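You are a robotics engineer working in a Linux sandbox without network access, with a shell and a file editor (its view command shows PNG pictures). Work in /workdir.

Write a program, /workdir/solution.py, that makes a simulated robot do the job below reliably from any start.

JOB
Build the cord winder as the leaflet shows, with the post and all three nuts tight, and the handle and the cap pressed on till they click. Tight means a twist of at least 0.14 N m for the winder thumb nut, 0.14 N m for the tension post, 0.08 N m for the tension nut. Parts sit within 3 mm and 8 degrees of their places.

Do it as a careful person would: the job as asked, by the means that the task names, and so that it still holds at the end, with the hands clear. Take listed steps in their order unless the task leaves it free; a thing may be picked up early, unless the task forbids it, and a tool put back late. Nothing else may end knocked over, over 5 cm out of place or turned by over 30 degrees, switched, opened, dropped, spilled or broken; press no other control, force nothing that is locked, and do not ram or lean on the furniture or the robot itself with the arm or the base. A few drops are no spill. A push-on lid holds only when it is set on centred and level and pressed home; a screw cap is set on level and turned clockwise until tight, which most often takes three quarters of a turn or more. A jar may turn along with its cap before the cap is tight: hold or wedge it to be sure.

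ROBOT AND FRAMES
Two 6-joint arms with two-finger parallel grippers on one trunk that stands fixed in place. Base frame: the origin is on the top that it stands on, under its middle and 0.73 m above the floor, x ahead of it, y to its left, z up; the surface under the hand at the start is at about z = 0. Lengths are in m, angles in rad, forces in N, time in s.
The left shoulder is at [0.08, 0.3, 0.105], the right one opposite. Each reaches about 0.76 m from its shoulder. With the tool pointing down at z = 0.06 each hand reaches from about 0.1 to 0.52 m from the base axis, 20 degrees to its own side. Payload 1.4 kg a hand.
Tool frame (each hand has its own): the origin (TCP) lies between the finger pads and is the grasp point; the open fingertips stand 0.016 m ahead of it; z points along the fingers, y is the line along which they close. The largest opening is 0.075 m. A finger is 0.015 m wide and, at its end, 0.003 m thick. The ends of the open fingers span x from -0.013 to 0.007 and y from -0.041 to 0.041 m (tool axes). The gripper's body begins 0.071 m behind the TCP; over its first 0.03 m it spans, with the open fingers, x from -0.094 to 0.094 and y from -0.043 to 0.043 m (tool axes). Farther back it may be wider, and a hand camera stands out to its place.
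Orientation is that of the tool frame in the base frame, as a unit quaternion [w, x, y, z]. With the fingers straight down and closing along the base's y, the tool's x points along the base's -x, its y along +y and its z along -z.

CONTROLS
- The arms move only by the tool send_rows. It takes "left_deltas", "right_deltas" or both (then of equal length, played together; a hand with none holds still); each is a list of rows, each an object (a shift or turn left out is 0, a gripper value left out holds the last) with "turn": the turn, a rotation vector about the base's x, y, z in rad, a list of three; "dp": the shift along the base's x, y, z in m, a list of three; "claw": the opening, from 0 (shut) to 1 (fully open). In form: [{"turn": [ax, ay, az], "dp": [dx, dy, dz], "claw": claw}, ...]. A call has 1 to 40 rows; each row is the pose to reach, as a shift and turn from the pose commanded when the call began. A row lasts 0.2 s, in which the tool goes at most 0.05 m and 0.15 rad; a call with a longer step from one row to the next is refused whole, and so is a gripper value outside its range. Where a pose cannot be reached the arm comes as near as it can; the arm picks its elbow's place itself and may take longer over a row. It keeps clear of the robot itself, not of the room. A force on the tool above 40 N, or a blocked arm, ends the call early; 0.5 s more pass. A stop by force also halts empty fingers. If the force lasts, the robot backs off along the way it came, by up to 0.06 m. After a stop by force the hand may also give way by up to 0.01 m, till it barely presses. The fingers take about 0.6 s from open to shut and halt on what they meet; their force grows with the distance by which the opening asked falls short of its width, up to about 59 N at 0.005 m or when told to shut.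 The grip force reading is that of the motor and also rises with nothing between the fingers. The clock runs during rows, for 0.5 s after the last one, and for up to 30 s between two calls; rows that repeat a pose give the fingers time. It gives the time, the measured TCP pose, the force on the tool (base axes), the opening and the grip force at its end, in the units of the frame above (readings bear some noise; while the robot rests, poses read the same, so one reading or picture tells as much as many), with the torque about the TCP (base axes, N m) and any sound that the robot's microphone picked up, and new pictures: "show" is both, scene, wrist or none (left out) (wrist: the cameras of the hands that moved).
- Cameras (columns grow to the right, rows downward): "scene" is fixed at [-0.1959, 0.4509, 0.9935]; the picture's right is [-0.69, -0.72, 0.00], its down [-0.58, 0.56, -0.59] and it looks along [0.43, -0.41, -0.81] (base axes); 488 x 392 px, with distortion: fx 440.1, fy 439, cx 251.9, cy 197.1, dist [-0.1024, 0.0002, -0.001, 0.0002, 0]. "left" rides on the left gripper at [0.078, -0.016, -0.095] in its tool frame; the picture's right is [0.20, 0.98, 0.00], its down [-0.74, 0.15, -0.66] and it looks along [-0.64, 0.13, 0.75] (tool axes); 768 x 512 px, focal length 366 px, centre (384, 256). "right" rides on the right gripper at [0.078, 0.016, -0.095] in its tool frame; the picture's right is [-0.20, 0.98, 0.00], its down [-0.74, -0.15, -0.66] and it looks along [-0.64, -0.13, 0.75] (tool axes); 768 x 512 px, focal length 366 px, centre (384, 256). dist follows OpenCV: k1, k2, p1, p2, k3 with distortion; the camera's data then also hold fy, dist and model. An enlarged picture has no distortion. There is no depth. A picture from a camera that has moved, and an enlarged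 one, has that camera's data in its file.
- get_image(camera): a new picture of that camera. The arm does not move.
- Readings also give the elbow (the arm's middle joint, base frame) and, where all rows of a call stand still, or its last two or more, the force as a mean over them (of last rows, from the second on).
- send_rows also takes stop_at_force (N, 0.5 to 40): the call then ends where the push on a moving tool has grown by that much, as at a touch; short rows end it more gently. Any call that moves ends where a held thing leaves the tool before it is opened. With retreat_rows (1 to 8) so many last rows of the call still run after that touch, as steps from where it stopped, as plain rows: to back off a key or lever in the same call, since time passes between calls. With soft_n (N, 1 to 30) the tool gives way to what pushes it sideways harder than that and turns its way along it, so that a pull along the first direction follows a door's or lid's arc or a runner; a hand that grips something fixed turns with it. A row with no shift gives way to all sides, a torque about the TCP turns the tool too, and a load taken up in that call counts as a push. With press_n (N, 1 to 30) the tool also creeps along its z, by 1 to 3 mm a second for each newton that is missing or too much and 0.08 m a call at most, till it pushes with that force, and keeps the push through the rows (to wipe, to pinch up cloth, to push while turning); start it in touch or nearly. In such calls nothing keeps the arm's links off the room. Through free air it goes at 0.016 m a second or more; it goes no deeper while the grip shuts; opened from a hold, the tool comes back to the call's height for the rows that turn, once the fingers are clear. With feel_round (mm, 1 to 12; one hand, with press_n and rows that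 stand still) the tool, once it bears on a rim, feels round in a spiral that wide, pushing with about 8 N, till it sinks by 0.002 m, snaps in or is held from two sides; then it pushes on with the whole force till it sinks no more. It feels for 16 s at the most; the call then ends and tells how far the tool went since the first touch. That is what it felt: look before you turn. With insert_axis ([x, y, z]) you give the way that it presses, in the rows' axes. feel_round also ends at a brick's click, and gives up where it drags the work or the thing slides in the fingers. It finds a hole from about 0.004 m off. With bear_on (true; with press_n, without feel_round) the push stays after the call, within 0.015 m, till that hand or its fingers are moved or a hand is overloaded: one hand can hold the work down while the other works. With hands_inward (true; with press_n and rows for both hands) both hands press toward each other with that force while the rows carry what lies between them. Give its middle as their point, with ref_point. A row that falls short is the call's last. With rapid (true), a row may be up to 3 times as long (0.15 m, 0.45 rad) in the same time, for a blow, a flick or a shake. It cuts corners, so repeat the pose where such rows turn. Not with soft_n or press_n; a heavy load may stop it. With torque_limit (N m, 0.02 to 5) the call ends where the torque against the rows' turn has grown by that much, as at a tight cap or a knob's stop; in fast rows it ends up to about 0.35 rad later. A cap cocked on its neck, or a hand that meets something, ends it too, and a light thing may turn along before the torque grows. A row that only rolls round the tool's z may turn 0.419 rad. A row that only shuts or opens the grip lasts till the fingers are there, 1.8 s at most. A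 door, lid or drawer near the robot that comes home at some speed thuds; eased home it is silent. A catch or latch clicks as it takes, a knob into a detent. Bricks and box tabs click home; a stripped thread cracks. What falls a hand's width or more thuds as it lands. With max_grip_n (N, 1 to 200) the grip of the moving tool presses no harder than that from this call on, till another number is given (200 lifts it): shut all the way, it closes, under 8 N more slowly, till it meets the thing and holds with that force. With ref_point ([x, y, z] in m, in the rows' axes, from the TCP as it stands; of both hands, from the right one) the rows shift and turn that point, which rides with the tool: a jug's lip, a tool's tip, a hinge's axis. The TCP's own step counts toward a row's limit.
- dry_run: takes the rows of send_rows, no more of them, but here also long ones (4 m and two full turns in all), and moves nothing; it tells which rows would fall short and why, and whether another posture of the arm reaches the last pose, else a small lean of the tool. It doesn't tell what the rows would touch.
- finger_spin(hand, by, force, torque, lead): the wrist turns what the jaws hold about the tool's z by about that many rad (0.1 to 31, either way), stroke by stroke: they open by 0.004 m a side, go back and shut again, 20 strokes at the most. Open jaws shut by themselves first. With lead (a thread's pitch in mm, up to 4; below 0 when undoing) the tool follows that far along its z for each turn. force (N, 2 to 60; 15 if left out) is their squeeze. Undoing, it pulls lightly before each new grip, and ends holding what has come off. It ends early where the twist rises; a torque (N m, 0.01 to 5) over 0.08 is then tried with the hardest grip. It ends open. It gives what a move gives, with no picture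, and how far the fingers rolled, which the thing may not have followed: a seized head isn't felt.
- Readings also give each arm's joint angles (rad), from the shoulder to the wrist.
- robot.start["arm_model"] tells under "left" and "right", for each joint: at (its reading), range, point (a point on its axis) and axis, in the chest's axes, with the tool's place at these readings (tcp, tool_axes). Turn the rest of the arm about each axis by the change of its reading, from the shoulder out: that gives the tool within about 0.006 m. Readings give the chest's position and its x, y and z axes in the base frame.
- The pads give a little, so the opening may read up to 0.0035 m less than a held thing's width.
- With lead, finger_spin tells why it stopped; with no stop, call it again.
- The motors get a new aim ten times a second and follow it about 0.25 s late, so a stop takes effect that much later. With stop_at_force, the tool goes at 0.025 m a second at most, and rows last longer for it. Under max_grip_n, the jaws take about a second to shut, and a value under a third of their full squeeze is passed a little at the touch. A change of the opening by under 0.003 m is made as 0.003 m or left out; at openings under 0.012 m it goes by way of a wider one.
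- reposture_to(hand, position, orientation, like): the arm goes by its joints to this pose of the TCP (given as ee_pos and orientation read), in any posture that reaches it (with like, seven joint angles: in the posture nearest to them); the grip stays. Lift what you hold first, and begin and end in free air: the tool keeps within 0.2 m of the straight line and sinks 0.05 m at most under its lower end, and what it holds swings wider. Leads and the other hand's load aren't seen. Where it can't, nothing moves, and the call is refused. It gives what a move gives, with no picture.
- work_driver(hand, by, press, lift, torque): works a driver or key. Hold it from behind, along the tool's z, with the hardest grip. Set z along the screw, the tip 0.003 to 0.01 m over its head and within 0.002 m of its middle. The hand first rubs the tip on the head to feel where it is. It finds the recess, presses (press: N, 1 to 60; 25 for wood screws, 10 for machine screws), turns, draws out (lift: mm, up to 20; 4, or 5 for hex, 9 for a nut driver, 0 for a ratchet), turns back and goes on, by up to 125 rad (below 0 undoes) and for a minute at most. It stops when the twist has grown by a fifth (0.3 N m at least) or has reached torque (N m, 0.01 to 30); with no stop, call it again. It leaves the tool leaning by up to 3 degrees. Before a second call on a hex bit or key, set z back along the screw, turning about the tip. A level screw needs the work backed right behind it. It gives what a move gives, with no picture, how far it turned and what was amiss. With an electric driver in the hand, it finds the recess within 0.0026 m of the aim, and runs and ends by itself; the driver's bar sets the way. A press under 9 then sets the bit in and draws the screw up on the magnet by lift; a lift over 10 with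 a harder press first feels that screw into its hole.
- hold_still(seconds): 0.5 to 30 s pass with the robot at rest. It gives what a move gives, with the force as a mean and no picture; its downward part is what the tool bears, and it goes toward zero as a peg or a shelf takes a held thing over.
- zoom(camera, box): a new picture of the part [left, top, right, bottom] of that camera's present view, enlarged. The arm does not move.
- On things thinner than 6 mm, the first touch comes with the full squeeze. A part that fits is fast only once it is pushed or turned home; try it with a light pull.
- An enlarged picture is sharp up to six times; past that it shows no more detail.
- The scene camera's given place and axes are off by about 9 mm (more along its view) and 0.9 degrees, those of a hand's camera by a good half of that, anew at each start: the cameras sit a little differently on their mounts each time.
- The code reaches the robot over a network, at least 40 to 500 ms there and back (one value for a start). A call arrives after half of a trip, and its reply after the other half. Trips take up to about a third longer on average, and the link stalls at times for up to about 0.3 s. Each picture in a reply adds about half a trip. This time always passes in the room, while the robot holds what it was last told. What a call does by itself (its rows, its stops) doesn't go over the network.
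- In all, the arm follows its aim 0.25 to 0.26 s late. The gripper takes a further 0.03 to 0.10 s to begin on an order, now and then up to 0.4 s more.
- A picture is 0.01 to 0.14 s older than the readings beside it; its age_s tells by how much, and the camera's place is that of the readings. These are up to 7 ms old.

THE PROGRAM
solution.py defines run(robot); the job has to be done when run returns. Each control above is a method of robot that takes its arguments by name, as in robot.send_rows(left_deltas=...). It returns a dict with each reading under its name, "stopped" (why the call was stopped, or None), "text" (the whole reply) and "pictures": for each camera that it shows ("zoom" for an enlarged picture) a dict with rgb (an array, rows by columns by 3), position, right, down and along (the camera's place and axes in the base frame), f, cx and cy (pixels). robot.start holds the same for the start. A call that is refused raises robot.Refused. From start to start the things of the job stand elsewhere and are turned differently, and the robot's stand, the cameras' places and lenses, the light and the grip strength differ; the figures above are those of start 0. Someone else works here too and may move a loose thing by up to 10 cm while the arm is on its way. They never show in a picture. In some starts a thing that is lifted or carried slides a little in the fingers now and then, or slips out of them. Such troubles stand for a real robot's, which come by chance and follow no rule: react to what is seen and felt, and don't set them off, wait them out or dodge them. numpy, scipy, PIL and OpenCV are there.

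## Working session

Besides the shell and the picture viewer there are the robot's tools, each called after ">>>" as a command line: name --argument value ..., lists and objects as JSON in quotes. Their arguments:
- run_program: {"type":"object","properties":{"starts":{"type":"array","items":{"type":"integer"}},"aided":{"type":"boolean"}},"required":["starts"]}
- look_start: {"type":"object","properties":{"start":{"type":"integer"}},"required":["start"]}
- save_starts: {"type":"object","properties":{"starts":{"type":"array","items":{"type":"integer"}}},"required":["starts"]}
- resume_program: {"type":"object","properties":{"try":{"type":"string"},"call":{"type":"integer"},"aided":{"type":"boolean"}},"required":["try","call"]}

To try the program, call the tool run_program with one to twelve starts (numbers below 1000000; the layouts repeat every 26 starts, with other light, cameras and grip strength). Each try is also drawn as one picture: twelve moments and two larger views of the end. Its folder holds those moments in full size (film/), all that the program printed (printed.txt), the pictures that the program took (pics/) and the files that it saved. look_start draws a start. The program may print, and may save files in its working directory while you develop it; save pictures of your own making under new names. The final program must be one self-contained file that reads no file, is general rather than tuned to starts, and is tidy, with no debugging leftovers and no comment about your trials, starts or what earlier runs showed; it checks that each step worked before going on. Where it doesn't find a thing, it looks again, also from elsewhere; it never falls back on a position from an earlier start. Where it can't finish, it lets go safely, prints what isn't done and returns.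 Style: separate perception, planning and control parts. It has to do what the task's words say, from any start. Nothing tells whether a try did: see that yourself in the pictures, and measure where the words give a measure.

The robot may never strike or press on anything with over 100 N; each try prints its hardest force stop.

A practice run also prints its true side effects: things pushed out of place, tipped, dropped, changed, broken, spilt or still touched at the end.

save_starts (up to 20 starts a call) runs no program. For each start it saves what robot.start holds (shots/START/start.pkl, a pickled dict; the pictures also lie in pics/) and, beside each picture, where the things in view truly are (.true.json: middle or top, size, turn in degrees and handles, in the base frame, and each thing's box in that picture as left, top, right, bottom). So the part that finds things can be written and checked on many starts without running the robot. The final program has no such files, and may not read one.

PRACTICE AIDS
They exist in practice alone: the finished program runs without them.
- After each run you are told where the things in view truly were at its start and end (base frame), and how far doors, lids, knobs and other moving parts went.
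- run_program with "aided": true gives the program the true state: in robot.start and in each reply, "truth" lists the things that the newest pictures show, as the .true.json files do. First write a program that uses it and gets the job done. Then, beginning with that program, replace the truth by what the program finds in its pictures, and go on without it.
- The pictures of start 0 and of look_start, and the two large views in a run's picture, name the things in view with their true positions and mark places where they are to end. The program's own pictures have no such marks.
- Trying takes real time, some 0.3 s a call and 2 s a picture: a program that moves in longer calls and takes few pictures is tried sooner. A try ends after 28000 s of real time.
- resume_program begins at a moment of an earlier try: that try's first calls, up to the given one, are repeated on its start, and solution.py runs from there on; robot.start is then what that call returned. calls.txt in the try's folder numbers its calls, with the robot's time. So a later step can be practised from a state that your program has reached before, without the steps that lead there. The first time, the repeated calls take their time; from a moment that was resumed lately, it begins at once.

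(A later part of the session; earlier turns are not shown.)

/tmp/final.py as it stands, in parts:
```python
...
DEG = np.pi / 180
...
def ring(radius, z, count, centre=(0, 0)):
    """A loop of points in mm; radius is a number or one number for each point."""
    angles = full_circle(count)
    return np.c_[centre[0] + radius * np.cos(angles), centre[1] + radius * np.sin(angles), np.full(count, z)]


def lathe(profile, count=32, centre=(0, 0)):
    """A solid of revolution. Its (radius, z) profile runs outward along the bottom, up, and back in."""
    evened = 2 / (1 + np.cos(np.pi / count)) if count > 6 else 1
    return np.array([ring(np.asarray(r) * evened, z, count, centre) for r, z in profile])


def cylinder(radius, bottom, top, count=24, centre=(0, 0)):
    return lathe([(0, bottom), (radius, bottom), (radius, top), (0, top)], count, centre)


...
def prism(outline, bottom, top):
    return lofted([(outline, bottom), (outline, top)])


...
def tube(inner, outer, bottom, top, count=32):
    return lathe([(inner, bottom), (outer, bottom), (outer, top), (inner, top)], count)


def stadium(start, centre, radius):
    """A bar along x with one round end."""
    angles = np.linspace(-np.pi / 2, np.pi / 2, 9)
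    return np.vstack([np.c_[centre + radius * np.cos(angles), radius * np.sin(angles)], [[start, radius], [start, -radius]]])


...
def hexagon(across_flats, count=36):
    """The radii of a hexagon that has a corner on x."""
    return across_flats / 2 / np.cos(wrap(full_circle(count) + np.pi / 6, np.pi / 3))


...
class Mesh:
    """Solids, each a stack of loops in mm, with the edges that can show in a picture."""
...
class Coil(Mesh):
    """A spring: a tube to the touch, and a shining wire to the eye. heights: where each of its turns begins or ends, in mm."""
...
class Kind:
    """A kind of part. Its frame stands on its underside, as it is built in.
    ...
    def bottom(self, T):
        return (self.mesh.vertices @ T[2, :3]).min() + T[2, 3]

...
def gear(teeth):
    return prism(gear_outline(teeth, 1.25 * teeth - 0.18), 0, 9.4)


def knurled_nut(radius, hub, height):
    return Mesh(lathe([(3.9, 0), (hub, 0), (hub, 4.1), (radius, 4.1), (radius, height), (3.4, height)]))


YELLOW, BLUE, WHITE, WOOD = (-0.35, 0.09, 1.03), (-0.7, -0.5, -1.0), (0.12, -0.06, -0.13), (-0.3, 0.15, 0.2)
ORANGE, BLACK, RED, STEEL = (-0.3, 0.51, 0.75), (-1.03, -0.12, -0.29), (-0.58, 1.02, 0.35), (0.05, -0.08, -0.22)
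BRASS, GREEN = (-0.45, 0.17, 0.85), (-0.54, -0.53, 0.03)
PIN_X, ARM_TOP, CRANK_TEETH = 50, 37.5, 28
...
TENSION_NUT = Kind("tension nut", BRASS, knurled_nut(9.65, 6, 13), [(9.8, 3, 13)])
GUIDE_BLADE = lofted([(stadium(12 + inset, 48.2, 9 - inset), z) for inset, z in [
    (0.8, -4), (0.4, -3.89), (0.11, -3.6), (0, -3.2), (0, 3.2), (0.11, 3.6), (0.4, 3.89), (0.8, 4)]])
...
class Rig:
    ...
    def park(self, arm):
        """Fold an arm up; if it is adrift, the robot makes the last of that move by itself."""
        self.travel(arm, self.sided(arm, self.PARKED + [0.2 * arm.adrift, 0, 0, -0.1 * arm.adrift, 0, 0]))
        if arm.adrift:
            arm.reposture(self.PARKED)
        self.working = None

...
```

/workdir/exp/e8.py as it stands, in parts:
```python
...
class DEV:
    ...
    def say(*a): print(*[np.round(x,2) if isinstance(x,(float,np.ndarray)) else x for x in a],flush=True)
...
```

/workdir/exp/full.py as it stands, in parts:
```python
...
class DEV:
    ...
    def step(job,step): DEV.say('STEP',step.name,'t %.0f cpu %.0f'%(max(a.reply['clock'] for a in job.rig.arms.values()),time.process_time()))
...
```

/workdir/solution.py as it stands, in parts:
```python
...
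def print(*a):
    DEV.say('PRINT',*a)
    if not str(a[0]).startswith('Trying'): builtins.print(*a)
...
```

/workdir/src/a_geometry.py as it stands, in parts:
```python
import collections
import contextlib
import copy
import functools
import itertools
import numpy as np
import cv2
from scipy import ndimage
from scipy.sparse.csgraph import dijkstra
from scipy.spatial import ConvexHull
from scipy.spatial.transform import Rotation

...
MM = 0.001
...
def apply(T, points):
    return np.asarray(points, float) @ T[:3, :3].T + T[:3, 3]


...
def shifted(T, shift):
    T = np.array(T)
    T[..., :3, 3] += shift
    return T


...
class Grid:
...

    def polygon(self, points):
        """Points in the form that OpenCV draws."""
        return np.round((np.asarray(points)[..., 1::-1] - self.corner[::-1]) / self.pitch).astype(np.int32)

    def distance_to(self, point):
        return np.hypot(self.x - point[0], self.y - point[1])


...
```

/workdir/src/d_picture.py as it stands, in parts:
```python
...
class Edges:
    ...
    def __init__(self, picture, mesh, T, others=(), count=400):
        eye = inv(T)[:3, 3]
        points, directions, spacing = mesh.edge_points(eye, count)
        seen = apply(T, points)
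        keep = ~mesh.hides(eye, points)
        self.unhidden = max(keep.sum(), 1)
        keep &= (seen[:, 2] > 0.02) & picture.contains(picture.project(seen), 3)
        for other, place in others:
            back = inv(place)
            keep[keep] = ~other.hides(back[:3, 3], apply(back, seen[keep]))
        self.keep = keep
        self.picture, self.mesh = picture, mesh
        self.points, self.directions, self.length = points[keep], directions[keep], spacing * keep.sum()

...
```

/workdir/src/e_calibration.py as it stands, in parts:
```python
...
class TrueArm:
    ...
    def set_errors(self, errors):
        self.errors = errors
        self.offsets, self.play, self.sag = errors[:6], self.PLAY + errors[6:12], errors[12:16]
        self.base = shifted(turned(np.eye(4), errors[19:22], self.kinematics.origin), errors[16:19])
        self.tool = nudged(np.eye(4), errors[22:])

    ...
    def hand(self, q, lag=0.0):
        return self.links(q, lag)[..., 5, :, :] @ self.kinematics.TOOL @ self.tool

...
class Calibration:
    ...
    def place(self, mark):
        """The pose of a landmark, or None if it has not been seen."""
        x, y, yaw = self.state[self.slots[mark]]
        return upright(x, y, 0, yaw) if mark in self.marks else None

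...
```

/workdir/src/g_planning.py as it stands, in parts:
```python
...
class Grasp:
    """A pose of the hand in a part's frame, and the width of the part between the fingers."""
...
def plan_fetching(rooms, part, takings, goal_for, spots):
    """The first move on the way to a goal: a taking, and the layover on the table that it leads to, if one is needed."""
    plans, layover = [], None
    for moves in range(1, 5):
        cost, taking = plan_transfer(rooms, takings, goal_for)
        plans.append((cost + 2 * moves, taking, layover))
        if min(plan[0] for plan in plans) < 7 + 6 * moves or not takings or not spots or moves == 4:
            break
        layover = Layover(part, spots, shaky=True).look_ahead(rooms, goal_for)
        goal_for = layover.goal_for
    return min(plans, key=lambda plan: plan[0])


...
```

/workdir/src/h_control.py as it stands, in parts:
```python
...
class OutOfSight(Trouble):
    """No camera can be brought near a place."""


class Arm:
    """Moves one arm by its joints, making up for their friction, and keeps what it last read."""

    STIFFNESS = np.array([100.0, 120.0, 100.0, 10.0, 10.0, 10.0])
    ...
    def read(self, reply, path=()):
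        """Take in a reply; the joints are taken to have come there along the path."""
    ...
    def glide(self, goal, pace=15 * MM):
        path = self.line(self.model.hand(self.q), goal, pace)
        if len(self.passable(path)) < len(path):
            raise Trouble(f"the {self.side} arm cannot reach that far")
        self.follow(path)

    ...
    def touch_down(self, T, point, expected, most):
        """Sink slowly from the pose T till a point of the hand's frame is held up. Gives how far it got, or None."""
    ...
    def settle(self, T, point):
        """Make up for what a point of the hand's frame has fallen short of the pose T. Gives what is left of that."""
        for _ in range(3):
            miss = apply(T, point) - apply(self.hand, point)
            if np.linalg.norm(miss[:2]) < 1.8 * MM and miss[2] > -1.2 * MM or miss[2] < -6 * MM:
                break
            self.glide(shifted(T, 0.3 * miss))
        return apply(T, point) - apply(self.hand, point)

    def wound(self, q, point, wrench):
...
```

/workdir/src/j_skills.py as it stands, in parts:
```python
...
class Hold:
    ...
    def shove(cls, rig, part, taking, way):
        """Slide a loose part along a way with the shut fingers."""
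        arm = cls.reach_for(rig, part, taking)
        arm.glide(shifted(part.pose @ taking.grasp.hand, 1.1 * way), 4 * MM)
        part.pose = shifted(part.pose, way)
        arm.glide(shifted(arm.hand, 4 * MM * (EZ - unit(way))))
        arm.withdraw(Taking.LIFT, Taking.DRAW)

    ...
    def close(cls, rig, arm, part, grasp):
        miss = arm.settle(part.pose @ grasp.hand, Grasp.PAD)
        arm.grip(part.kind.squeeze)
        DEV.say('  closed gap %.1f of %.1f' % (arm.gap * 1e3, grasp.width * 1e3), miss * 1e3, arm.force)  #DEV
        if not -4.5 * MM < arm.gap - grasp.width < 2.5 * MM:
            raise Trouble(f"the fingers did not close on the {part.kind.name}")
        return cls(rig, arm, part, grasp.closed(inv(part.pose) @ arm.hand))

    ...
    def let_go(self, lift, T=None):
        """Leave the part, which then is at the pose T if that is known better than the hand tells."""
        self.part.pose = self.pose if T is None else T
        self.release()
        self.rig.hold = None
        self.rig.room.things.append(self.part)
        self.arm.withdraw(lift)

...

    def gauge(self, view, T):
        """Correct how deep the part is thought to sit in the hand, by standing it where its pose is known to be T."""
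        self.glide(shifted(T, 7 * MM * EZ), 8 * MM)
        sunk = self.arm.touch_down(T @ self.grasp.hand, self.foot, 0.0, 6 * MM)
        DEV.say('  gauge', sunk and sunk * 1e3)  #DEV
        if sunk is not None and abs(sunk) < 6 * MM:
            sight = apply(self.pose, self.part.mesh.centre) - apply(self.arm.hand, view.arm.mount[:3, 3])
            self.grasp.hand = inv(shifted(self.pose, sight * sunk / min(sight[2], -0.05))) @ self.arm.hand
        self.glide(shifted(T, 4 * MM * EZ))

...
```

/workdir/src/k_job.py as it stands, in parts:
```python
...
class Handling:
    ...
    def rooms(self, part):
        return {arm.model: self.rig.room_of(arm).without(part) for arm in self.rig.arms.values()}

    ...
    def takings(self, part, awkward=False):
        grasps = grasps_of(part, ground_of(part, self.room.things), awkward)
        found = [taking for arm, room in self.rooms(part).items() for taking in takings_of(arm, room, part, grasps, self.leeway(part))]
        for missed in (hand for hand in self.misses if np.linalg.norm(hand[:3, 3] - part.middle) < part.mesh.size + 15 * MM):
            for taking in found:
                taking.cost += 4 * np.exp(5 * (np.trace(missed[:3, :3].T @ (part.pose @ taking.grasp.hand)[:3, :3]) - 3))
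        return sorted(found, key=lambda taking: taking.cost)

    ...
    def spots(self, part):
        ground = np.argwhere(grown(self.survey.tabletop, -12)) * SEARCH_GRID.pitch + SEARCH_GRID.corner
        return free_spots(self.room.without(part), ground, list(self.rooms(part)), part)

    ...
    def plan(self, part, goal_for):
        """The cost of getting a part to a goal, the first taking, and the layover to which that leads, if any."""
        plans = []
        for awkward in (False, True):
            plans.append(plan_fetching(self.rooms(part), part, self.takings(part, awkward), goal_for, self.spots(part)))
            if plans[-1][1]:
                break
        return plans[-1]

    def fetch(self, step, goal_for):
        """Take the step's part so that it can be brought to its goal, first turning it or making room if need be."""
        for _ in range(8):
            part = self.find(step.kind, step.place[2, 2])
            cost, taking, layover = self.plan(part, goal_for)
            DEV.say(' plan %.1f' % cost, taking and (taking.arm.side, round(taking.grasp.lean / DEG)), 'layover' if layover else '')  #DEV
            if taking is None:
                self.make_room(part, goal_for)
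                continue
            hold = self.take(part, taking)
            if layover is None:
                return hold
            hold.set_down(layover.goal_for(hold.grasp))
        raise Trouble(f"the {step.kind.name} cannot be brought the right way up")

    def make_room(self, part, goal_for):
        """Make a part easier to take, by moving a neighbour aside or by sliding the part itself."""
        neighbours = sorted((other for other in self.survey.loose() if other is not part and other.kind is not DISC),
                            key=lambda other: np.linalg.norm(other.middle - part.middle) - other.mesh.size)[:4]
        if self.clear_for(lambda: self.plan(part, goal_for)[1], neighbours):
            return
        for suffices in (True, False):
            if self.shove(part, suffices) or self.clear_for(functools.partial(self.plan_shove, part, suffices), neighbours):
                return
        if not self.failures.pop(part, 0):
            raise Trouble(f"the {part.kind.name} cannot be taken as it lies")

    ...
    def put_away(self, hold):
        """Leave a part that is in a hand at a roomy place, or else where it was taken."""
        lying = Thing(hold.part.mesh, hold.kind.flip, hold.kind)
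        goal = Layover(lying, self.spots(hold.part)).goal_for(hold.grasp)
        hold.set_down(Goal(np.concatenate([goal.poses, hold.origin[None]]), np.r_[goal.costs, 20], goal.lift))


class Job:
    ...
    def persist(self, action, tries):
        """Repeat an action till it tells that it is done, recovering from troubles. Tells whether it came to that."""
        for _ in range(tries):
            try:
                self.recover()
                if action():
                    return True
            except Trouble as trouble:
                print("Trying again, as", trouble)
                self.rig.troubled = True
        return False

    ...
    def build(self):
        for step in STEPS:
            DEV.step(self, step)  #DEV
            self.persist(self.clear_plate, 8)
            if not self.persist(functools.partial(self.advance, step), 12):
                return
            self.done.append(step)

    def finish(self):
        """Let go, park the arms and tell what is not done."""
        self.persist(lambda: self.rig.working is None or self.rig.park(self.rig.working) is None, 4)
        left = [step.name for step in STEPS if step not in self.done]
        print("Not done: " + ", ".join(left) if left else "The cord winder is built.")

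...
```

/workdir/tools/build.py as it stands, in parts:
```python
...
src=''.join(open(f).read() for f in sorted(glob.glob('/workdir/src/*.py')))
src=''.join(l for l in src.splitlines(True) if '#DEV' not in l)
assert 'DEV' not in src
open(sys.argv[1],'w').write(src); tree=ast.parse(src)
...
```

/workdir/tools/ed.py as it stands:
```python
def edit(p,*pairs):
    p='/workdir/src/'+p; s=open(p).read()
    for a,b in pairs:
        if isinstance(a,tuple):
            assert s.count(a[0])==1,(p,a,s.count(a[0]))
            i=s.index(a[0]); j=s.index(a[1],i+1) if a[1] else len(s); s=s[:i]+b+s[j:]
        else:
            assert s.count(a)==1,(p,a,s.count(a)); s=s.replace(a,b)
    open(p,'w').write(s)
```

```bash
cd /workdir && python - <<'E'
exec(open('/workdir/tools/ed.py').read())
edit('a_geometry.py',("import collections\n",'''"""Builds the cord winder of the leaflet with two arms and their hand cameras.

Perception fits models of the plate, the board and the parts to the edges in pictures, and calibrates the arms on the way.
Planning finds free routes, grasps, and places on the table at which a part can be turned over.
Control moves the arms; it takes, fits, presses and screws the parts. The job goes through the leaflet and checks each step.
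"""
import collections
'''),("import itertools\nimport numpy as np\nimport cv2\n","import itertools\n\nimport cv2\nimport numpy as np\n"),
("from scipy.spatial import ConvexHull\n","from scipy.spatial import ConvexHull, QhullError\n"),
(("    def polygon(self, points):","    def distance_to"),""))
edit('d_picture.py',("        self.keep = keep\n",""))
edit('e_calibration.py',("        self.errors = errors\n","        self.errors = errors  #DEV\n"))
edit('h_control.py',('''"""Make up for what a point of the hand's frame has fallen short of the pose T. Gives what is left of that."""''','''"""Make up for what a point of the hand's frame has fallen short of the pose T."""'''),
("""            self.glide(shifted(T, 0.3 * miss))
        return apply(T, point) - apply(self.hand, point)
""","""            self.glide(shifted(T, 0.3 * miss))
"""),
('''    """No camera can be brought near a place."""
''','''    """No camera can be brought near a place."""


# What the numerical libraries raise where a picture shows too little to reckon with.
DEGENERATE = (ArithmeticError, IndexError, ValueError, QhullError, cv2.error)
'''))
edit('j_skills.py',("        miss = arm.settle(part.pose @ grasp.hand, Grasp.PAD)\n","        arm.settle(part.pose @ grasp.hand, Grasp.PAD)\n        miss = apply(part.pose @ grasp.hand, Grasp.PAD) - apply(arm.hand, Grasp.PAD)  #DEV\n"),
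("    def gauge(self, view, T):",'''    def lower(self):
        """Leave the part on whatever is straight under it."""
        with contextlib.suppress(Trouble):
            self.arm.touch_down(self.arm.hand, self.foot, 0.0, self.kind.bottom(self.pose))
        self.let_go(30 * MM)

    def gauge(self, view, T):'''))
edit('k_job.py',('''        """The cost of getting a part to a goal, the first taking, and the layover to which that leads, if any."""
        plans = []
        for awkward in (False, True):
            plans.append(plan_fetching(self.rooms(part), part, self.takings(part, awkward), goal_for, self.spots(part)))
            if plans[-1][1]:
                break
        return plans[-1]
''','''        """The first taking on a part's way to a goal, or None, and the layover to which it leads, if any."""
        for awkward in (False, True):
            taking, layover = plan_fetching(self.rooms(part), part, self.takings(part, awkward), goal_for, self.spots(part))
            if taking:
                return taking, layover
        return None, None
'''),
("""            cost, taking, layover = self.plan(part, goal_for)
            DEV.say(' plan %.1f' % cost, taking""","""            if self.failures[part] > 3 and self.failures.pop(part) and self.shove(part, False):
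                continue
            taking, layover = self.plan(part, goal_for)
            DEV.say(' plan %.1f' % DEV.cost, taking"""),
("self.plan(part, goal_for)[1], neighbours","self.plan(part, goal_for)[0], neighbours"),
('''        """Leave a part that is in a hand at a roomy place, or else where it was taken."""
''','''        """Leave a part that is in a hand at a roomy place or where it was taken; if that keeps failing, under the hand."""
        self.failures[hold.part] += 1
        if self.failures[hold.part] > 3:
            hold.lower()
            return
'''),
("""            except Trouble as trouble:
""","""            except (Trouble, *DEGENERATE) as trouble:
                DEV.say('' if isinstance(trouble, Trouble) else 'CRASH ' + traceback.format_exc())  #DEV
"""),
("functools.partial(self.advance, step), 12)","functools.partial(self.advance, step), 18)"),
('''    def finish(self):
        """Let go, park the arms and tell what is not done."""
        self.persist(lambda: self.rig.working is None or self.rig.park(self.rig.working) is None, 4)
''','''    def rest(self):
        if self.rig.working:
            self.rig.park(self.rig.working)
        return True

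    def finish(self):
        """Let go, park the arms and tell what is not done."""
        self.persist(self.rest, 7)
'''))
edit('g_planning.py',("    return min(plans, key=lambda plan: plan[0])\n","    DEV.cost = min(plan[0] for plan in plans)  #DEV\n    return min(plans, key=lambda plan: plan[0])[1:]\n"))
E
sed -i "s/DEV.say('' if isinstance(trouble, Trouble) else 'CRASH ' + traceback.format_exc())/isinstance(trouble, Trouble) or DEV.say('PRINT CRASH ' + traceback.format_exc())/" src/k_job.py
grep -n "" src/*.py | grep -v "#DEV" | awk '{l=$0; sub(/^[^:]*:[0-9]*:/,"",l); if(length(l)>130) print}'
```

```text
src/b_mesh.py:193:        return points, unit(np.gradient(points, axis=0)), (4 + 7 * np.linalg.norm(unit(eye)[:2])) * self.size / np.linalg.norm(eye) / count
src/c_models.py:159:PINION = Kind("reel pinion", YELLOW, Mesh(gear(12), cylinder(11.15, 9, 13), lathe([(0, 10), (8.8, 10), (8.8, 18.8), (0, 18.8)], 6),
src/c_models.py:166:HANDLE = Kind("crank handle", WOOD, Mesh(lathe([(5, 0), (7.9, 0), (9.4, 3), (9.4, 33.3), (7.3, 35.7), (0, 35.7), (0, 25), (4.2, 25)])),
src/c_models.py:175:TOP_FLANGE = Kind("top flange", RED, Mesh(lathe([(7.95, 0), (14, 0), (14, 6.8), (28.2, 6.8), (28.2, 11.7), (7.95, 11.7)], 40)), [(28, 3, 12)])
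src/c_models.py:176:POST = Kind("tension post", STEEL, Mesh(lathe([(0, 0), (2.75, 0), (2.75, 8.1), (8.95, 8.1), (8.95, 36.7), (7.6, 36.7), (7.6, 43.8),
src/c_models.py:177:                                        (2.55, 43.8), (2.55, 70), (0, 70)], 24)), [(9, 22, 37), (9, 8, 22), (2.55, 46, 68)], squeeze=45, stands=False, clarity=0.36)
src/c_models.py:178:DISC = Kind("tension disc", STEEL, Mesh(lathe([(3.35, 3.7), (8.9, 3.7), (13.95, 0), (14, 0), (14, 0.9), (9, 4.7), (3.35, 4.7)]), crease=25 * DEG),
src/c_models.py:180:SPRING = Kind("tension spring", STEEL, Coil(4.32, [0.45, *np.linspace(1.35, 12.65, 6), 13.55]), [(4.7, 4, 14)], squeeze=8, reversible=True, tips=True, clarity=0.34)
src/d_picture.py:77:        return [sure * np.maximum((xx - yy) * np.float32(np.cos(a)) + 2 * xy * np.float32(np.sin(a)), 0) ** 2 for a in full_circle(8)]
src/d_picture.py:158:        offsets = steps[1 + best] + spacing * np.clip(0.5 * (after - before) / np.maximum(2 * middle - before - after, 1e-6), -0.5, 0.5)
src/e_calibration.py:137:        return np.linalg.slogdet(np.eye(6) + np.linalg.solve(noise + spread_of(0.5 * MM, 0.2 * DEG), J @ self.covariance @ J.T))[1]
src/f_finding.py:281:    level.evidence -= abs(level.evidence) * np.clip((abs(kind.bottom(view.camera @ level.pose) - kind.bottom(rest)) - 2 * MM) / (6 * MM), 0, 1)
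src/f_scanning.py:126:        inside = self.outline(part.mesh, part.pose) & self.plain(part, [thing for thing in things if thing.middle[2] > part.middle[2]])
src/f_scanning.py:151:        return coloured[inside].mean() > 0.4 and self.strange[inside].mean() > needed and (coloured & ~self.known)[around].mean() < 0.3
src/f_scanning.py:196:        return (abs(agreement) if self.kind.reversible else agreement) > 0.95 and (self.kind is not CRANK or a[:3, 0] @ b[:3, 0] > 0.95)
src/g_planning.py:43:        return self.gaps(spheres[..., :3].reshape(-1, 3), spheres[..., 3].ravel(), self.HORIZON).reshape(spheres.shape[:-1]).min(-1)
src/g_planning.py:88:        return np.stack([self.room.gaps_of(spheres), (spheres[..., 2] - spheres[..., 3]).min(-1), self.arm.kinematics.margin(q) / 4], -1)
src/g_planning.py:132:        return np.vstack([raised, folded, folded[-1] * (np.arange(6) < 5), np.resize([top, *raised, *folded], chance.shape) + chance])
src/g_planning.py:231:        heights = [low + 6 * MM] if rise > 0.8 else [high - 6 * MM] if rise < -0.8 else np.linspace(low + 5 * MM, high - 3 * MM, 3)
src/g_planning.py:253:    depths = [depth for depth in np.arange(0, 6, 0.5) * MM if part.mesh.distance(apply(inv(part.pose), tips - depth * EZ)).min() < 0]
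src/g_planning.py:295:    hands[:, :3, 3] = [*part.middle[:2], ground + Grasp.OVER_GROUND] - np.c_[tips[..., :2].mean(1), (tips[..., 2] - tips[..., 3]).min(1)]
src/g_planning.py:298:    costs = Body(arm, room, 0.0).approach_cost(hands, Taking.LIFT, Taking.DRAW) + 3 * leans + 1 - np.abs(hands[:, :3, 1] @ forward)
src/g_planning.py:370:        self.rests = [self.settled(kind, rest) for rest in kind.rests if tilt_of(rest) < most and (shaky or not self.is_shaky(rest))]
src/g_planning.py:394:                    onward = np.minimum(onward, cost + body.approach_cost(self.places @ rest @ g.hand, Taking.LIFT, Taking.DRAW, MM))
src/i_rig.py:20:        self.room = Room([Thing(POLE, np.eye(4))] + [Thing(SHOULDER, upright(*arm.kinematics.origin[:2])) for arm in self.arms.values()])
src/i_rig.py:74:        for q, gap in zip(self.sided(arm, self.FIRST_VIEWS + [yaw, 0, 0, 0, 0, 0]), (30 * MM, self.NARROW, FULL_OPENING, self.NARROW)):
src/i_rig.py:119:        outline = apply(self.calibration.place(mark), lattice(*np.linspace(0.93 * low[:2], 0.93 * high[:2], 4).T, [BOARD_TOP * MM]))
src/i_rig.py:165:        near = [thing for thing in (*self.room.things, *load) if thing.kind and np.linalg.norm(thing.middle - plate[:3, 3]) < 0.22]
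src/i_survey.py:33:        return kind in self.missing() and kind in self.last_known and np.linalg.norm((self.last_known[kind] - point)[:2]) < 15 * MM
src/i_survey.py:130:        gains = {arm: shown.astype(np.float32) @ interest * (1.3 if arm is self.rig.working else 1) for arm, (_, shown) in outlooks.items()}
src/i_survey.py:148:                   and not any(part.kind in riddle[1] and np.linalg.norm(part.middle - riddle[0]) < part.mesh.size for part in self.loose())]
src/k_job.py:55:        found = [taking for arm, room in self.rooms(part).items() for taking in takings_of(arm, room, part, grasps, self.leeway(part))]
src/k_job.py:280:        turns = np.pi + np.arange(-75, 76, 7.5) * DEG if kind is CRANK else np.array([0, np.pi]) if kind is GUIDE else full_circle(24)
src/k_job.py:347:                hold.gauge(view, shifted(seat, (PLATE_TOP * MM - step.place[2, 3]) * EZ + 9 * MM * self.rig.calibration.plate[:3, 0]))
src/k_job.py:363:        taking = min(takings, key=lambda taking: taking.cost + 3 * taking.grasp.lean + strains_at([taking.arm], part.middle[None]).item())
```

```bash
cd /workdir && python - <<'E'
exec(open('/workdir/tools/ed.py').read())
edit('c_models.py',(('PINION = Kind("reel pinion"','GUIDE_BLADE = '),'''PINION = Kind("reel pinion", YELLOW,
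              Mesh(gear(12), cylinder(11.15, 9, 13), lathe([(0, 10), (8.8, 10), (8.8, 18.8), (0, 18.8)], 6),
                   tube(5.3, 7.55, 10, 69.4, 24)),
              [(7.55, 50, 70), (7.55, 24, 50)], period=60 * DEG)
IDLER = Kind("idler gear", BLUE, Mesh(gear(20), tube(5.3, 10.03, 9, 19.4)),
             [(10, 11, 20), (27.2, 1.5, 9.4)], period=18 * DEG)
CRANK_ARM = Mesh(prism(stadium(7, PIN_X, 9), 29.4, ARM_TOP - 0.01),
                 lathe([(0, 37), (3.95, 37), (3.95, 59.5), (3, 61.8), (0, 61.8)], 16, (PIN_X, 0)))
CRANK = Kind("crank wheel", WHITE, Mesh(gear(CRANK_TEETH), tube(5.3, 12.9, 9, ARM_TOP), *CRANK_ARM.solids),
             [(12.9, 20, 38)], squeeze=45, sides=[[90, 270]], period=360 * DEG)
HANDLE = Kind("crank handle", WOOD,
              Mesh(lathe([(5, 0), (7.9, 0), (9.4, 3), (9.4, 33.3), (7.3, 35.7), (0, 35.7), (0, 25), (4.2, 25)])),
              [(9.4, 16, 33)], squeeze=45, blind=True)
CAP = Kind("idler cap", ORANGE,
           Mesh(lathe([(3.6, 0), (8.95, 0), (8.95, 9.9), (7.55, 11.1), (0, 11.1), (0, 8), (3.2, 8)])),
           [(9, 2, 10)], squeeze=45, blind=True)
THUMB_NUT = Kind("thumb nut", BLACK, knurled_nut(11.6, 7.45, 14), [(11.8, 3, 14)])
DRIVE_FLANGE = Kind("drive flange", BLACK,
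                    Mesh(np.array([ring(r, z, 36) for r, z in [(hexagon(17.6), 0), (28.05, 0), (28.05, 5.1),
                                                               (14.15, 5.1), (14.15, 11.4), (hexagon(17.2), 11.4)]])),
                    [(14.1, 6, 11.5), (28, 1.2, 5)], period=60 * DEG)
CORE = Kind("reel core", WOOD, Mesh(tube(14.5, 17, 0, 43.4)), [(17, 26, 44)], squeeze=8, reversible=True, clarity=0.58)
TOP_FLANGE = Kind("top flange", RED,
                  Mesh(lathe([(7.95, 0), (14, 0), (14, 6.8), (28.2, 6.8), (28.2, 11.7), (7.95, 11.7)], 40)),
                  [(28, 3, 12)])
POST = Kind("tension post", STEEL,
            Mesh(lathe([(0, 0), (2.75, 0), (2.75, 8.1), (8.95, 8.1), (8.95, 36.7), (7.6, 36.7), (7.6, 43.8),
                        (2.55, 43.8), (2.55, 70), (0, 70)], 24)),
            [(9, 22, 37), (9, 8, 22), (2.55, 46, 68)], squeeze=45, stands=False, clarity=0.36)
DISC = Kind("tension disc", STEEL,
            Mesh(lathe([(3.35, 3.7), (8.9, 3.7), (13.95, 0), (14, 0), (14, 0.9), (9, 4.7), (3.35, 4.7)]),
                 crease=25 * DEG),
            [(14, -4, 4.5)], squeeze=22, tips=True, clarity=0.45)
SPRING = Kind("tension spring", STEEL, Coil(4.32, [0.45, *np.linspace(1.35, 12.65, 6), 13.55]),
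              [(4.7, 4, 14)], squeeze=8, reversible=True, tips=True, clarity=0.34)
TENSION_NUT = Kind("tension nut", BRASS, knurled_nut(9.65, 6, 13), [(9.8, 3, 13)])
'''))
E
cat > tools/wrapper.py <<'E'
# wraps long lines without changing the AST
import tokenize,io,ast
W=120
def once(src):
    L=src.splitlines(True); toks=list(tokenize.generate_tokens(io.StringIO(src).readline)); stack=[]; info={}
    for i,t in enumerate(toks):
        r=t.start[0]
        if len(L[r-1].rstrip('\n') if r<=len(L) else '')>W and t.type in(tokenize.OP,tokenize.NAME,tokenize.NUMBER,tokenize.STRING): info.setdefault(r,[]).append((t,list(stack),toks[i-1],toks[i+1]))
        if t.type==tokenize.OP and t.string in '([{': stack.append(t.end[1] if toks[i+1].start[0]==r and toks[i+1].type!=tokenize.NL else -1)
        if t.type==tokenize.OP and t.string in ')]}': stack.pop()
    PR={'for':0,'if':1,'else':1.5,'or':2,'and':2.5,',':1,'<':5,'>':5,'|':5,'&':5,'+':6,'-':6,'*':8,'/':8,'@':8}
    for r,items in info.items():
        line=L[r-1].rstrip('\n'); ind=len(line)-len(line.lstrip()); c=[]
        whole=not items[0][1] and items[-1][3].type==tokenize.NEWLINE; head=None
        if whole:
            if items[0][0].string in('return','if','elif','while'): head=items[0][0].end[1]+1
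            else:
                eq=[t for t,s,_,_ in items if not s and t.string in('=','+=','-=','*=','|=','&=')]
                if eq and items[0][0].string not in('for','def'): head=eq[-1].end[1]+1
        for k,(t,s,prev,nxt) in enumerate(items):
            if k==0 or t.string not in PR or t.type==tokenize.STRING: continue
            if t.string!=',' and (line[t.start[1]-1]!=' ' or line[t.end[1]:t.end[1]+1]!=' '): continue
            if t.string==',':
                same=[u.string for u,su,_,_ in items[:k] if su==s and u.string in('for','in','lambda')]
                if same and same[-1]!='in': continue
            cut=t.end[1] if t.string==',' else t.start[1]; a,b=line[:cut].rstrip(),line[cut:].lstrip()
            if not b: continue
            if s: col=s[-1] if s[-1]>=0 else ind
            elif head and cut>head:
                a=a[:head]+'('+a[head:]; b=b[:-1]+'):' if b.endswith(':') else b+')'; col=head+1+4*(items[0][0].string=='if')
            else: continue
            b=' '*col+b
            if len(a)<=W and len(b)<len(line)-8: c.append((3*len(s)+PR[t.string]+12*(len(b)>W)+0.02*col+0.015*abs(len(a)-100)+3*(len(b.strip())<14),a,b))
        if c: _,a,b=min(c); L[r-1]=a+'\n'+b+'\n'
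    return ''.join(L)
def wrapped(src):
    ref=ast.dump(ast.parse(src))
    for _ in range(4): src=once(src)
    assert ast.dump(ast.parse(src))==ref
    return src
E
sed -i "s|^assert 'DEV' not in src|assert 'DEV' not in src\nsys.path.insert(0,'/workdir/tools'); import wrapper; src=wrapper.wrapped(src)|" tools/build.py; cp /tmp/final.py /tmp/final0.py; python tools/build.py /tmp/final.py; awk 'length>120 {print NR": "$0}' /tmp/final.py; diff /tmp/final0.py /tmp/final.py | grep "^>" | sed -n 60,130p
```

```text
unused arg hides eye
undefined set()
3551 lines; longest 127 over 130: 0 over 120: 26
3: Perception fits models of the plate, the board and the parts to the edges in pictures, and calibrates the arms on the way.
5: Control moves the arms; it takes, fits, presses and screws the parts. The job goes through the leaflet and checks each step.
195:     # The robot keeps these spheres of the tool's frame (x, y, z, radius) off the axis under the shoulder and off its back.
441:     """A spring: a tube to the touch, and a shining wire to the eye. heights: where each of its turns begins or ends, in mm."""
702:         """The window that shows a mesh at a point (camera's axes) with some room to spare, and pitch metres to a pixel."""
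1116:     """The hand and the things that may hide something within a radius of a point, with their poses in the camera's axes."""
1134:     """The likeliest level poses of a thing whose sides, each two ends and a weight, have more of a tone to their left."""
1428:     """A part's pose, moved along the line of sight by the share of a rise, known within a doubt, that the view leaves open."""
1655:     """Of the kinds that the leads name, the parts that fit an enlarged picture and their supports, the likeliest first."""
1835:         """The shortest route from the foot of one shaft to that of the other which keeps the wanted leeways, or None."""
1920:     """The ways in which the fingers fit round a part as it lies over a ground; the awkward ones turn it as they close."""
2085:         """The pose on the table with its middle over the origin and, if the part is round, its axis leaning toward x."""
2143:     """The first move on the way to a goal: a taking, and the layover on the table that it leads to, if one is needed."""
2164:     """For each posture and point, the pixels to a millimetre of table; zero where the hand's camera would not see it."""
2328:         """Give up a move that ended early, which resets both arms' commands; from a barred posture go back along the trail."""
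2366:         """The beginning of a path, as far as it is within the arm's limits or at least no further beyond them than now."""
2538:         """Find the plate, the leaflet, the board and the arms' errors. Gives the leaflet's stand and the views taken."""
2885:         """Go over a loose part, look at it once more and come down, feeling for the ground if it is near. Gives the arm."""
3038:         """Lower the part past a height over its seat at which it may catch. Gives the seat as turned or shifted, or None.
3040:         It feels for teeth by turning, and else ever further to the sides, mostly along the pads, where it is least sure."""
3134:         """Turn by small steps with the hardest grip. Tells whether the twist rose well over what makes the part tight."""
3153:     tooth: the turn in degrees by which to feel for teeth at the last gate. keyed: it has to line up with the pinion's flats.
3301:         """The taking behind a part and a way to slide it to a handier place, or None; suffices: it can be taken there."""
3324:         """Leave a part that is in a hand at a roomy place or where it was taken; if that keeps failing, under the hand."""
3423:         """The ways to put a step's part, so held, in its place; one to be pressed or screwed is best held from above."""
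3439:         """Bring a step's part one stage on: onto its spindle, down to its seat, or fast. Tells whether it is built in."""
>     return max((slide(picture, mesh, each, radius, others, count) for each in T @ mesh.phases),
>                key=lambda item: item[0])
>         self.slots = {PLATE: slice(0, 3), BOARD: slice(3, 6), "right": slice(6, 6 + count),
>                       "left": slice(6 + count, None)}
>         return np.linalg.slogdet(np.eye(6) + np.linalg.solve(noise + spread_of(0.5 * MM, 0.2 * DEG),
>                                                              J @ self.covariance @ J.T))[1]
>         K = np.array([[self.picture.f, 0, self.picture.centre[0]],
>                       [0, self.picture.f, self.picture.centre[1]], [0, 0, 1]])
>     lefts = np.vstack([np.tile(weight * unit([a[1] - b[1], b[0] - a[0]]),
>                                (int(np.linalg.norm(np.subtract(b, a)) / 2), 1))
>     fits = [fit_in_view(view, PLATE, place @ upright(0, 0, 0, turn) @ middle, spread,
>                         (16, 12, 8, 5, 3, 2, 2), count=600)
>         pixels = (3 * np.sqrt(np.trace(doubt[:2, :2])) * view.picture.f
>                   / np.linalg.norm(place[:3, 3] - view.camera[:3, 3]))
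>         others = [(thing.mesh, back @ thing.pose)
>                   for thing in things if np.linalg.norm(thing.middle - place[:3, 3]) < 0.22]
>     for score, place in outline_search(views, box_sides(92.3, 112.7), [0, 1, 1], BOARD_TOP * MM,
>                                        np.arange(0, 180, 4) * DEG, 3):
>             spread = in_axes(view.camera[:3, :3].T,
>                              spread_of([10 * MM, 10 * MM, 3 * MM], [0.5 * DEG, 0.5 * DEG, 4 * DEG]))
>         face = np.r_[unit(down[:2]) * np.linalg.norm(face[:2]), abs(face[2]) * np.sign(down[2])
>                      if kind.reversible else face[2]]
>     levels = ([kind.bottom(rest)]
>               if holders else [level_under(things, p) for p in (apply(raised, kind.mesh.centre), middle)])
>     lightness = np.log(sample(cv2.GaussianBlur(picture.rgb, (0, 0), 2),
>                               picture.project(apply(T, spots))).sum(-1) + 15.0)
>     level.evidence -= abs(level.evidence) * np.clip((abs(kind.bottom(view.camera @ level.pose) - kind.bottom(rest))
>                                                      - 2 * MM) / (6 * MM), 0, 1)
>     fits = [fit_part(view, picture, kind, view.camera @ T, things)
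>             for score, T in found[:6] if score >= 0.6 * found[0][0]]
>         fits.append(fit_closely(picture, mesh, T, T,
>                                 in_axes(R, spread_of(6 * MM, [1.5 * DEG, 1.5 * DEG, 8 * DEG])), others))
>     fits = [fit_closely(picture, kind.mesh, T, pose(prior[:3, 3], T[:3, :3]), spread, others)
>             for _, T, prior in slid[:3]]
>         spread = hinge @ in_axes(to_camera[:3, :3],
>                                  spread_of([shift, 0.3 * MM, shift], [0.5 * DEG, turn, 0.5 * DEG])) @ hinge.T
>         slipped = fit_near(to_camera @ inv(Grasp.centred(inv(view.arm.mount @ T))), 3 * MM,
>                            (5 if any(turns) else 2) * DEG)
>         return (region & (np.hypot(away[..., 1], away[..., 2]) < reach * leeway) & (away[..., 0] > -0.7)
>                 & (away[..., 0] < 0.6))
>     return (Mesh(np.concatenate([slab[2:] - [0, 0, 0.1], slab[2:]])[[1, 0, 2, 3]]),
>             Mesh(*features, *[LETTERING] * (mesh is PLATE)))
>         self.table = grown(grown(even_ground(self.tones, ~self.hand, np.zeros(3, np.float32), 0.07) & ~self.sharp, -3),
>                            3)
>         return even_ground(self.tones, inside, tone,
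>                            0.1) & ~self.sharp | rest & (np.hypot(away[..., 0], away[..., 1]) < 0.13)
>         covers = [self.outline(mesh, self.view.camera @ T)
>                   for mesh, T in hiding(self.view, things, part.middle, part.mesh.size)
>                   if mesh not in (PLATE, BOARD)
>                   and np.linalg.norm(apply(T, mesh.centre)) < self.distance(part.middle) + 20 * MM]
>         inside = (self.outline(part.mesh, part.pose)
>                   & self.plain(part, [thing for thing in things if thing.middle[2] > part.middle[2]]))
>         return (coloured[inside].mean() > 0.4 and self.strange[inside].mean() > needed
>                 and (coloured & ~self.known)[around].mean() < 0.3)
>         return ((abs(agreement) if self.kind.reversible else agreement) > 0.95
>                 and (self.kind is not CRANK or a[:3, 0] @ b[:3, 0] > 0.95))
>         totals = [sum(weight for other, weight in self.votes if self.alike(T, other)) + 1e-3 * own
>                   for T, own in self.votes]
>         return (best @ self.kind.flip if self.kind.reversible and best[2, 2] < 0 else best,
>                 max(totals) - max(rivals, default=0.0))
>             near = np.flatnonzero(squares - 2 * np.einsum("ij,j->i", centres,
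>                                                           middle) + middle @ middle < (radii + reach) ** 2)
>         return self.gaps(spheres[..., :3].reshape(-1, 3), spheres[..., 3].ravel(),
>                          self.HORIZON).reshape(spheres.shape[:-1]).min(-1)
>         return np.stack([self.room.gaps_of(spheres), (spheres[..., 2] - spheres[..., 3]).min(-1),
>                          self.arm.kinematics.margin(q) / 4], -1)
>         folded = [top + share * np.r_[0, fold - top[1:5], 0]
>                   for fold, share in zip(self.FOLDS[[0, 0, 1]], (0.45, 1, 1))]
>         return np.vstack([raised, folded, folded[-1] * (np.arange(6) < 5),
>                           np.resize([top, *raised, *folded], chance.shape) + chance])
>         return [rot(skew * EZ) @ rot(roll * R[:, 2]) @ unit(sign * level) for sign in (1, -1)
```

```bash
cd /workdir && ls && python -c "exec(open('/workdir/solution.py').read())" && echo smoke ok && python tools/build.py /workdir/solution.py && python -c "exec(open('/workdir/solution.py').read()); print(run)" && wc solution.py && head -60 solution.py
```

```text
exp
pics
runs
shots
solution.py
src
start0
tools
v
smoke ok
unused arg hides eye
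undefined set()
3551 lines; longest 127 over 130: 0 over 120: 26
<function run at 0x7f88905823e0>
  3551  21979 182459 solution.py
"""Builds the cord winder of the leaflet with two arms and their hand cameras.

Perception fits models of the plate, the board and the parts to the edges in pictures, and calibrates the arms on the way.
Planning finds free routes, grasps, and places on the table at which a part can be turned over.
Control moves the arms; it takes, fits, presses and screws the parts. The job goes through the leaflet and checks each step.
"""
import collections
import contextlib
import copy
import functools
import itertools

import cv2
import numpy as np
from scipy import ndimage
from scipy.sparse.csgraph import dijkstra
from scipy.spatial import ConvexHull, QhullError
from scipy.spatial.transform import Rotation

cv2.setNumThreads(1)

# ======================================================================================
# Geometry and kinematics
# ======================================================================================

MM = 0.001
DEG = np.pi / 180
EX, EY, EZ = np.eye(3)


def unit(v):
    v = np.asarray(v, float)
    return v / np.maximum(np.linalg.norm(v, axis=-1, keepdims=True), 1e-12)


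def rot(vector):
    return cv2.Rodrigues(np.asarray(vector, float))[0]


def rotvec(matrix):
    return Rotation.from_matrix(matrix).as_rotvec()


def pose(position=(0, 0, 0), rotation=None):
    T = np.eye(4)
    T[:3, 3] = position
    if rotation is not None:
        T[:3, :3] = rotation
    return T


def inv(T):
    back = np.array(T)
    back[..., :3, :3] = T[..., :3, :3].swapaxes(-1, -2)
    back[..., :3, 3:] = -back[..., :3, :3] @ T[..., :3, 3:]
    return back


def apply(T, points):
    return np.asarray(points, float) @ T[:3, :3].T + T[:3, 3]
```

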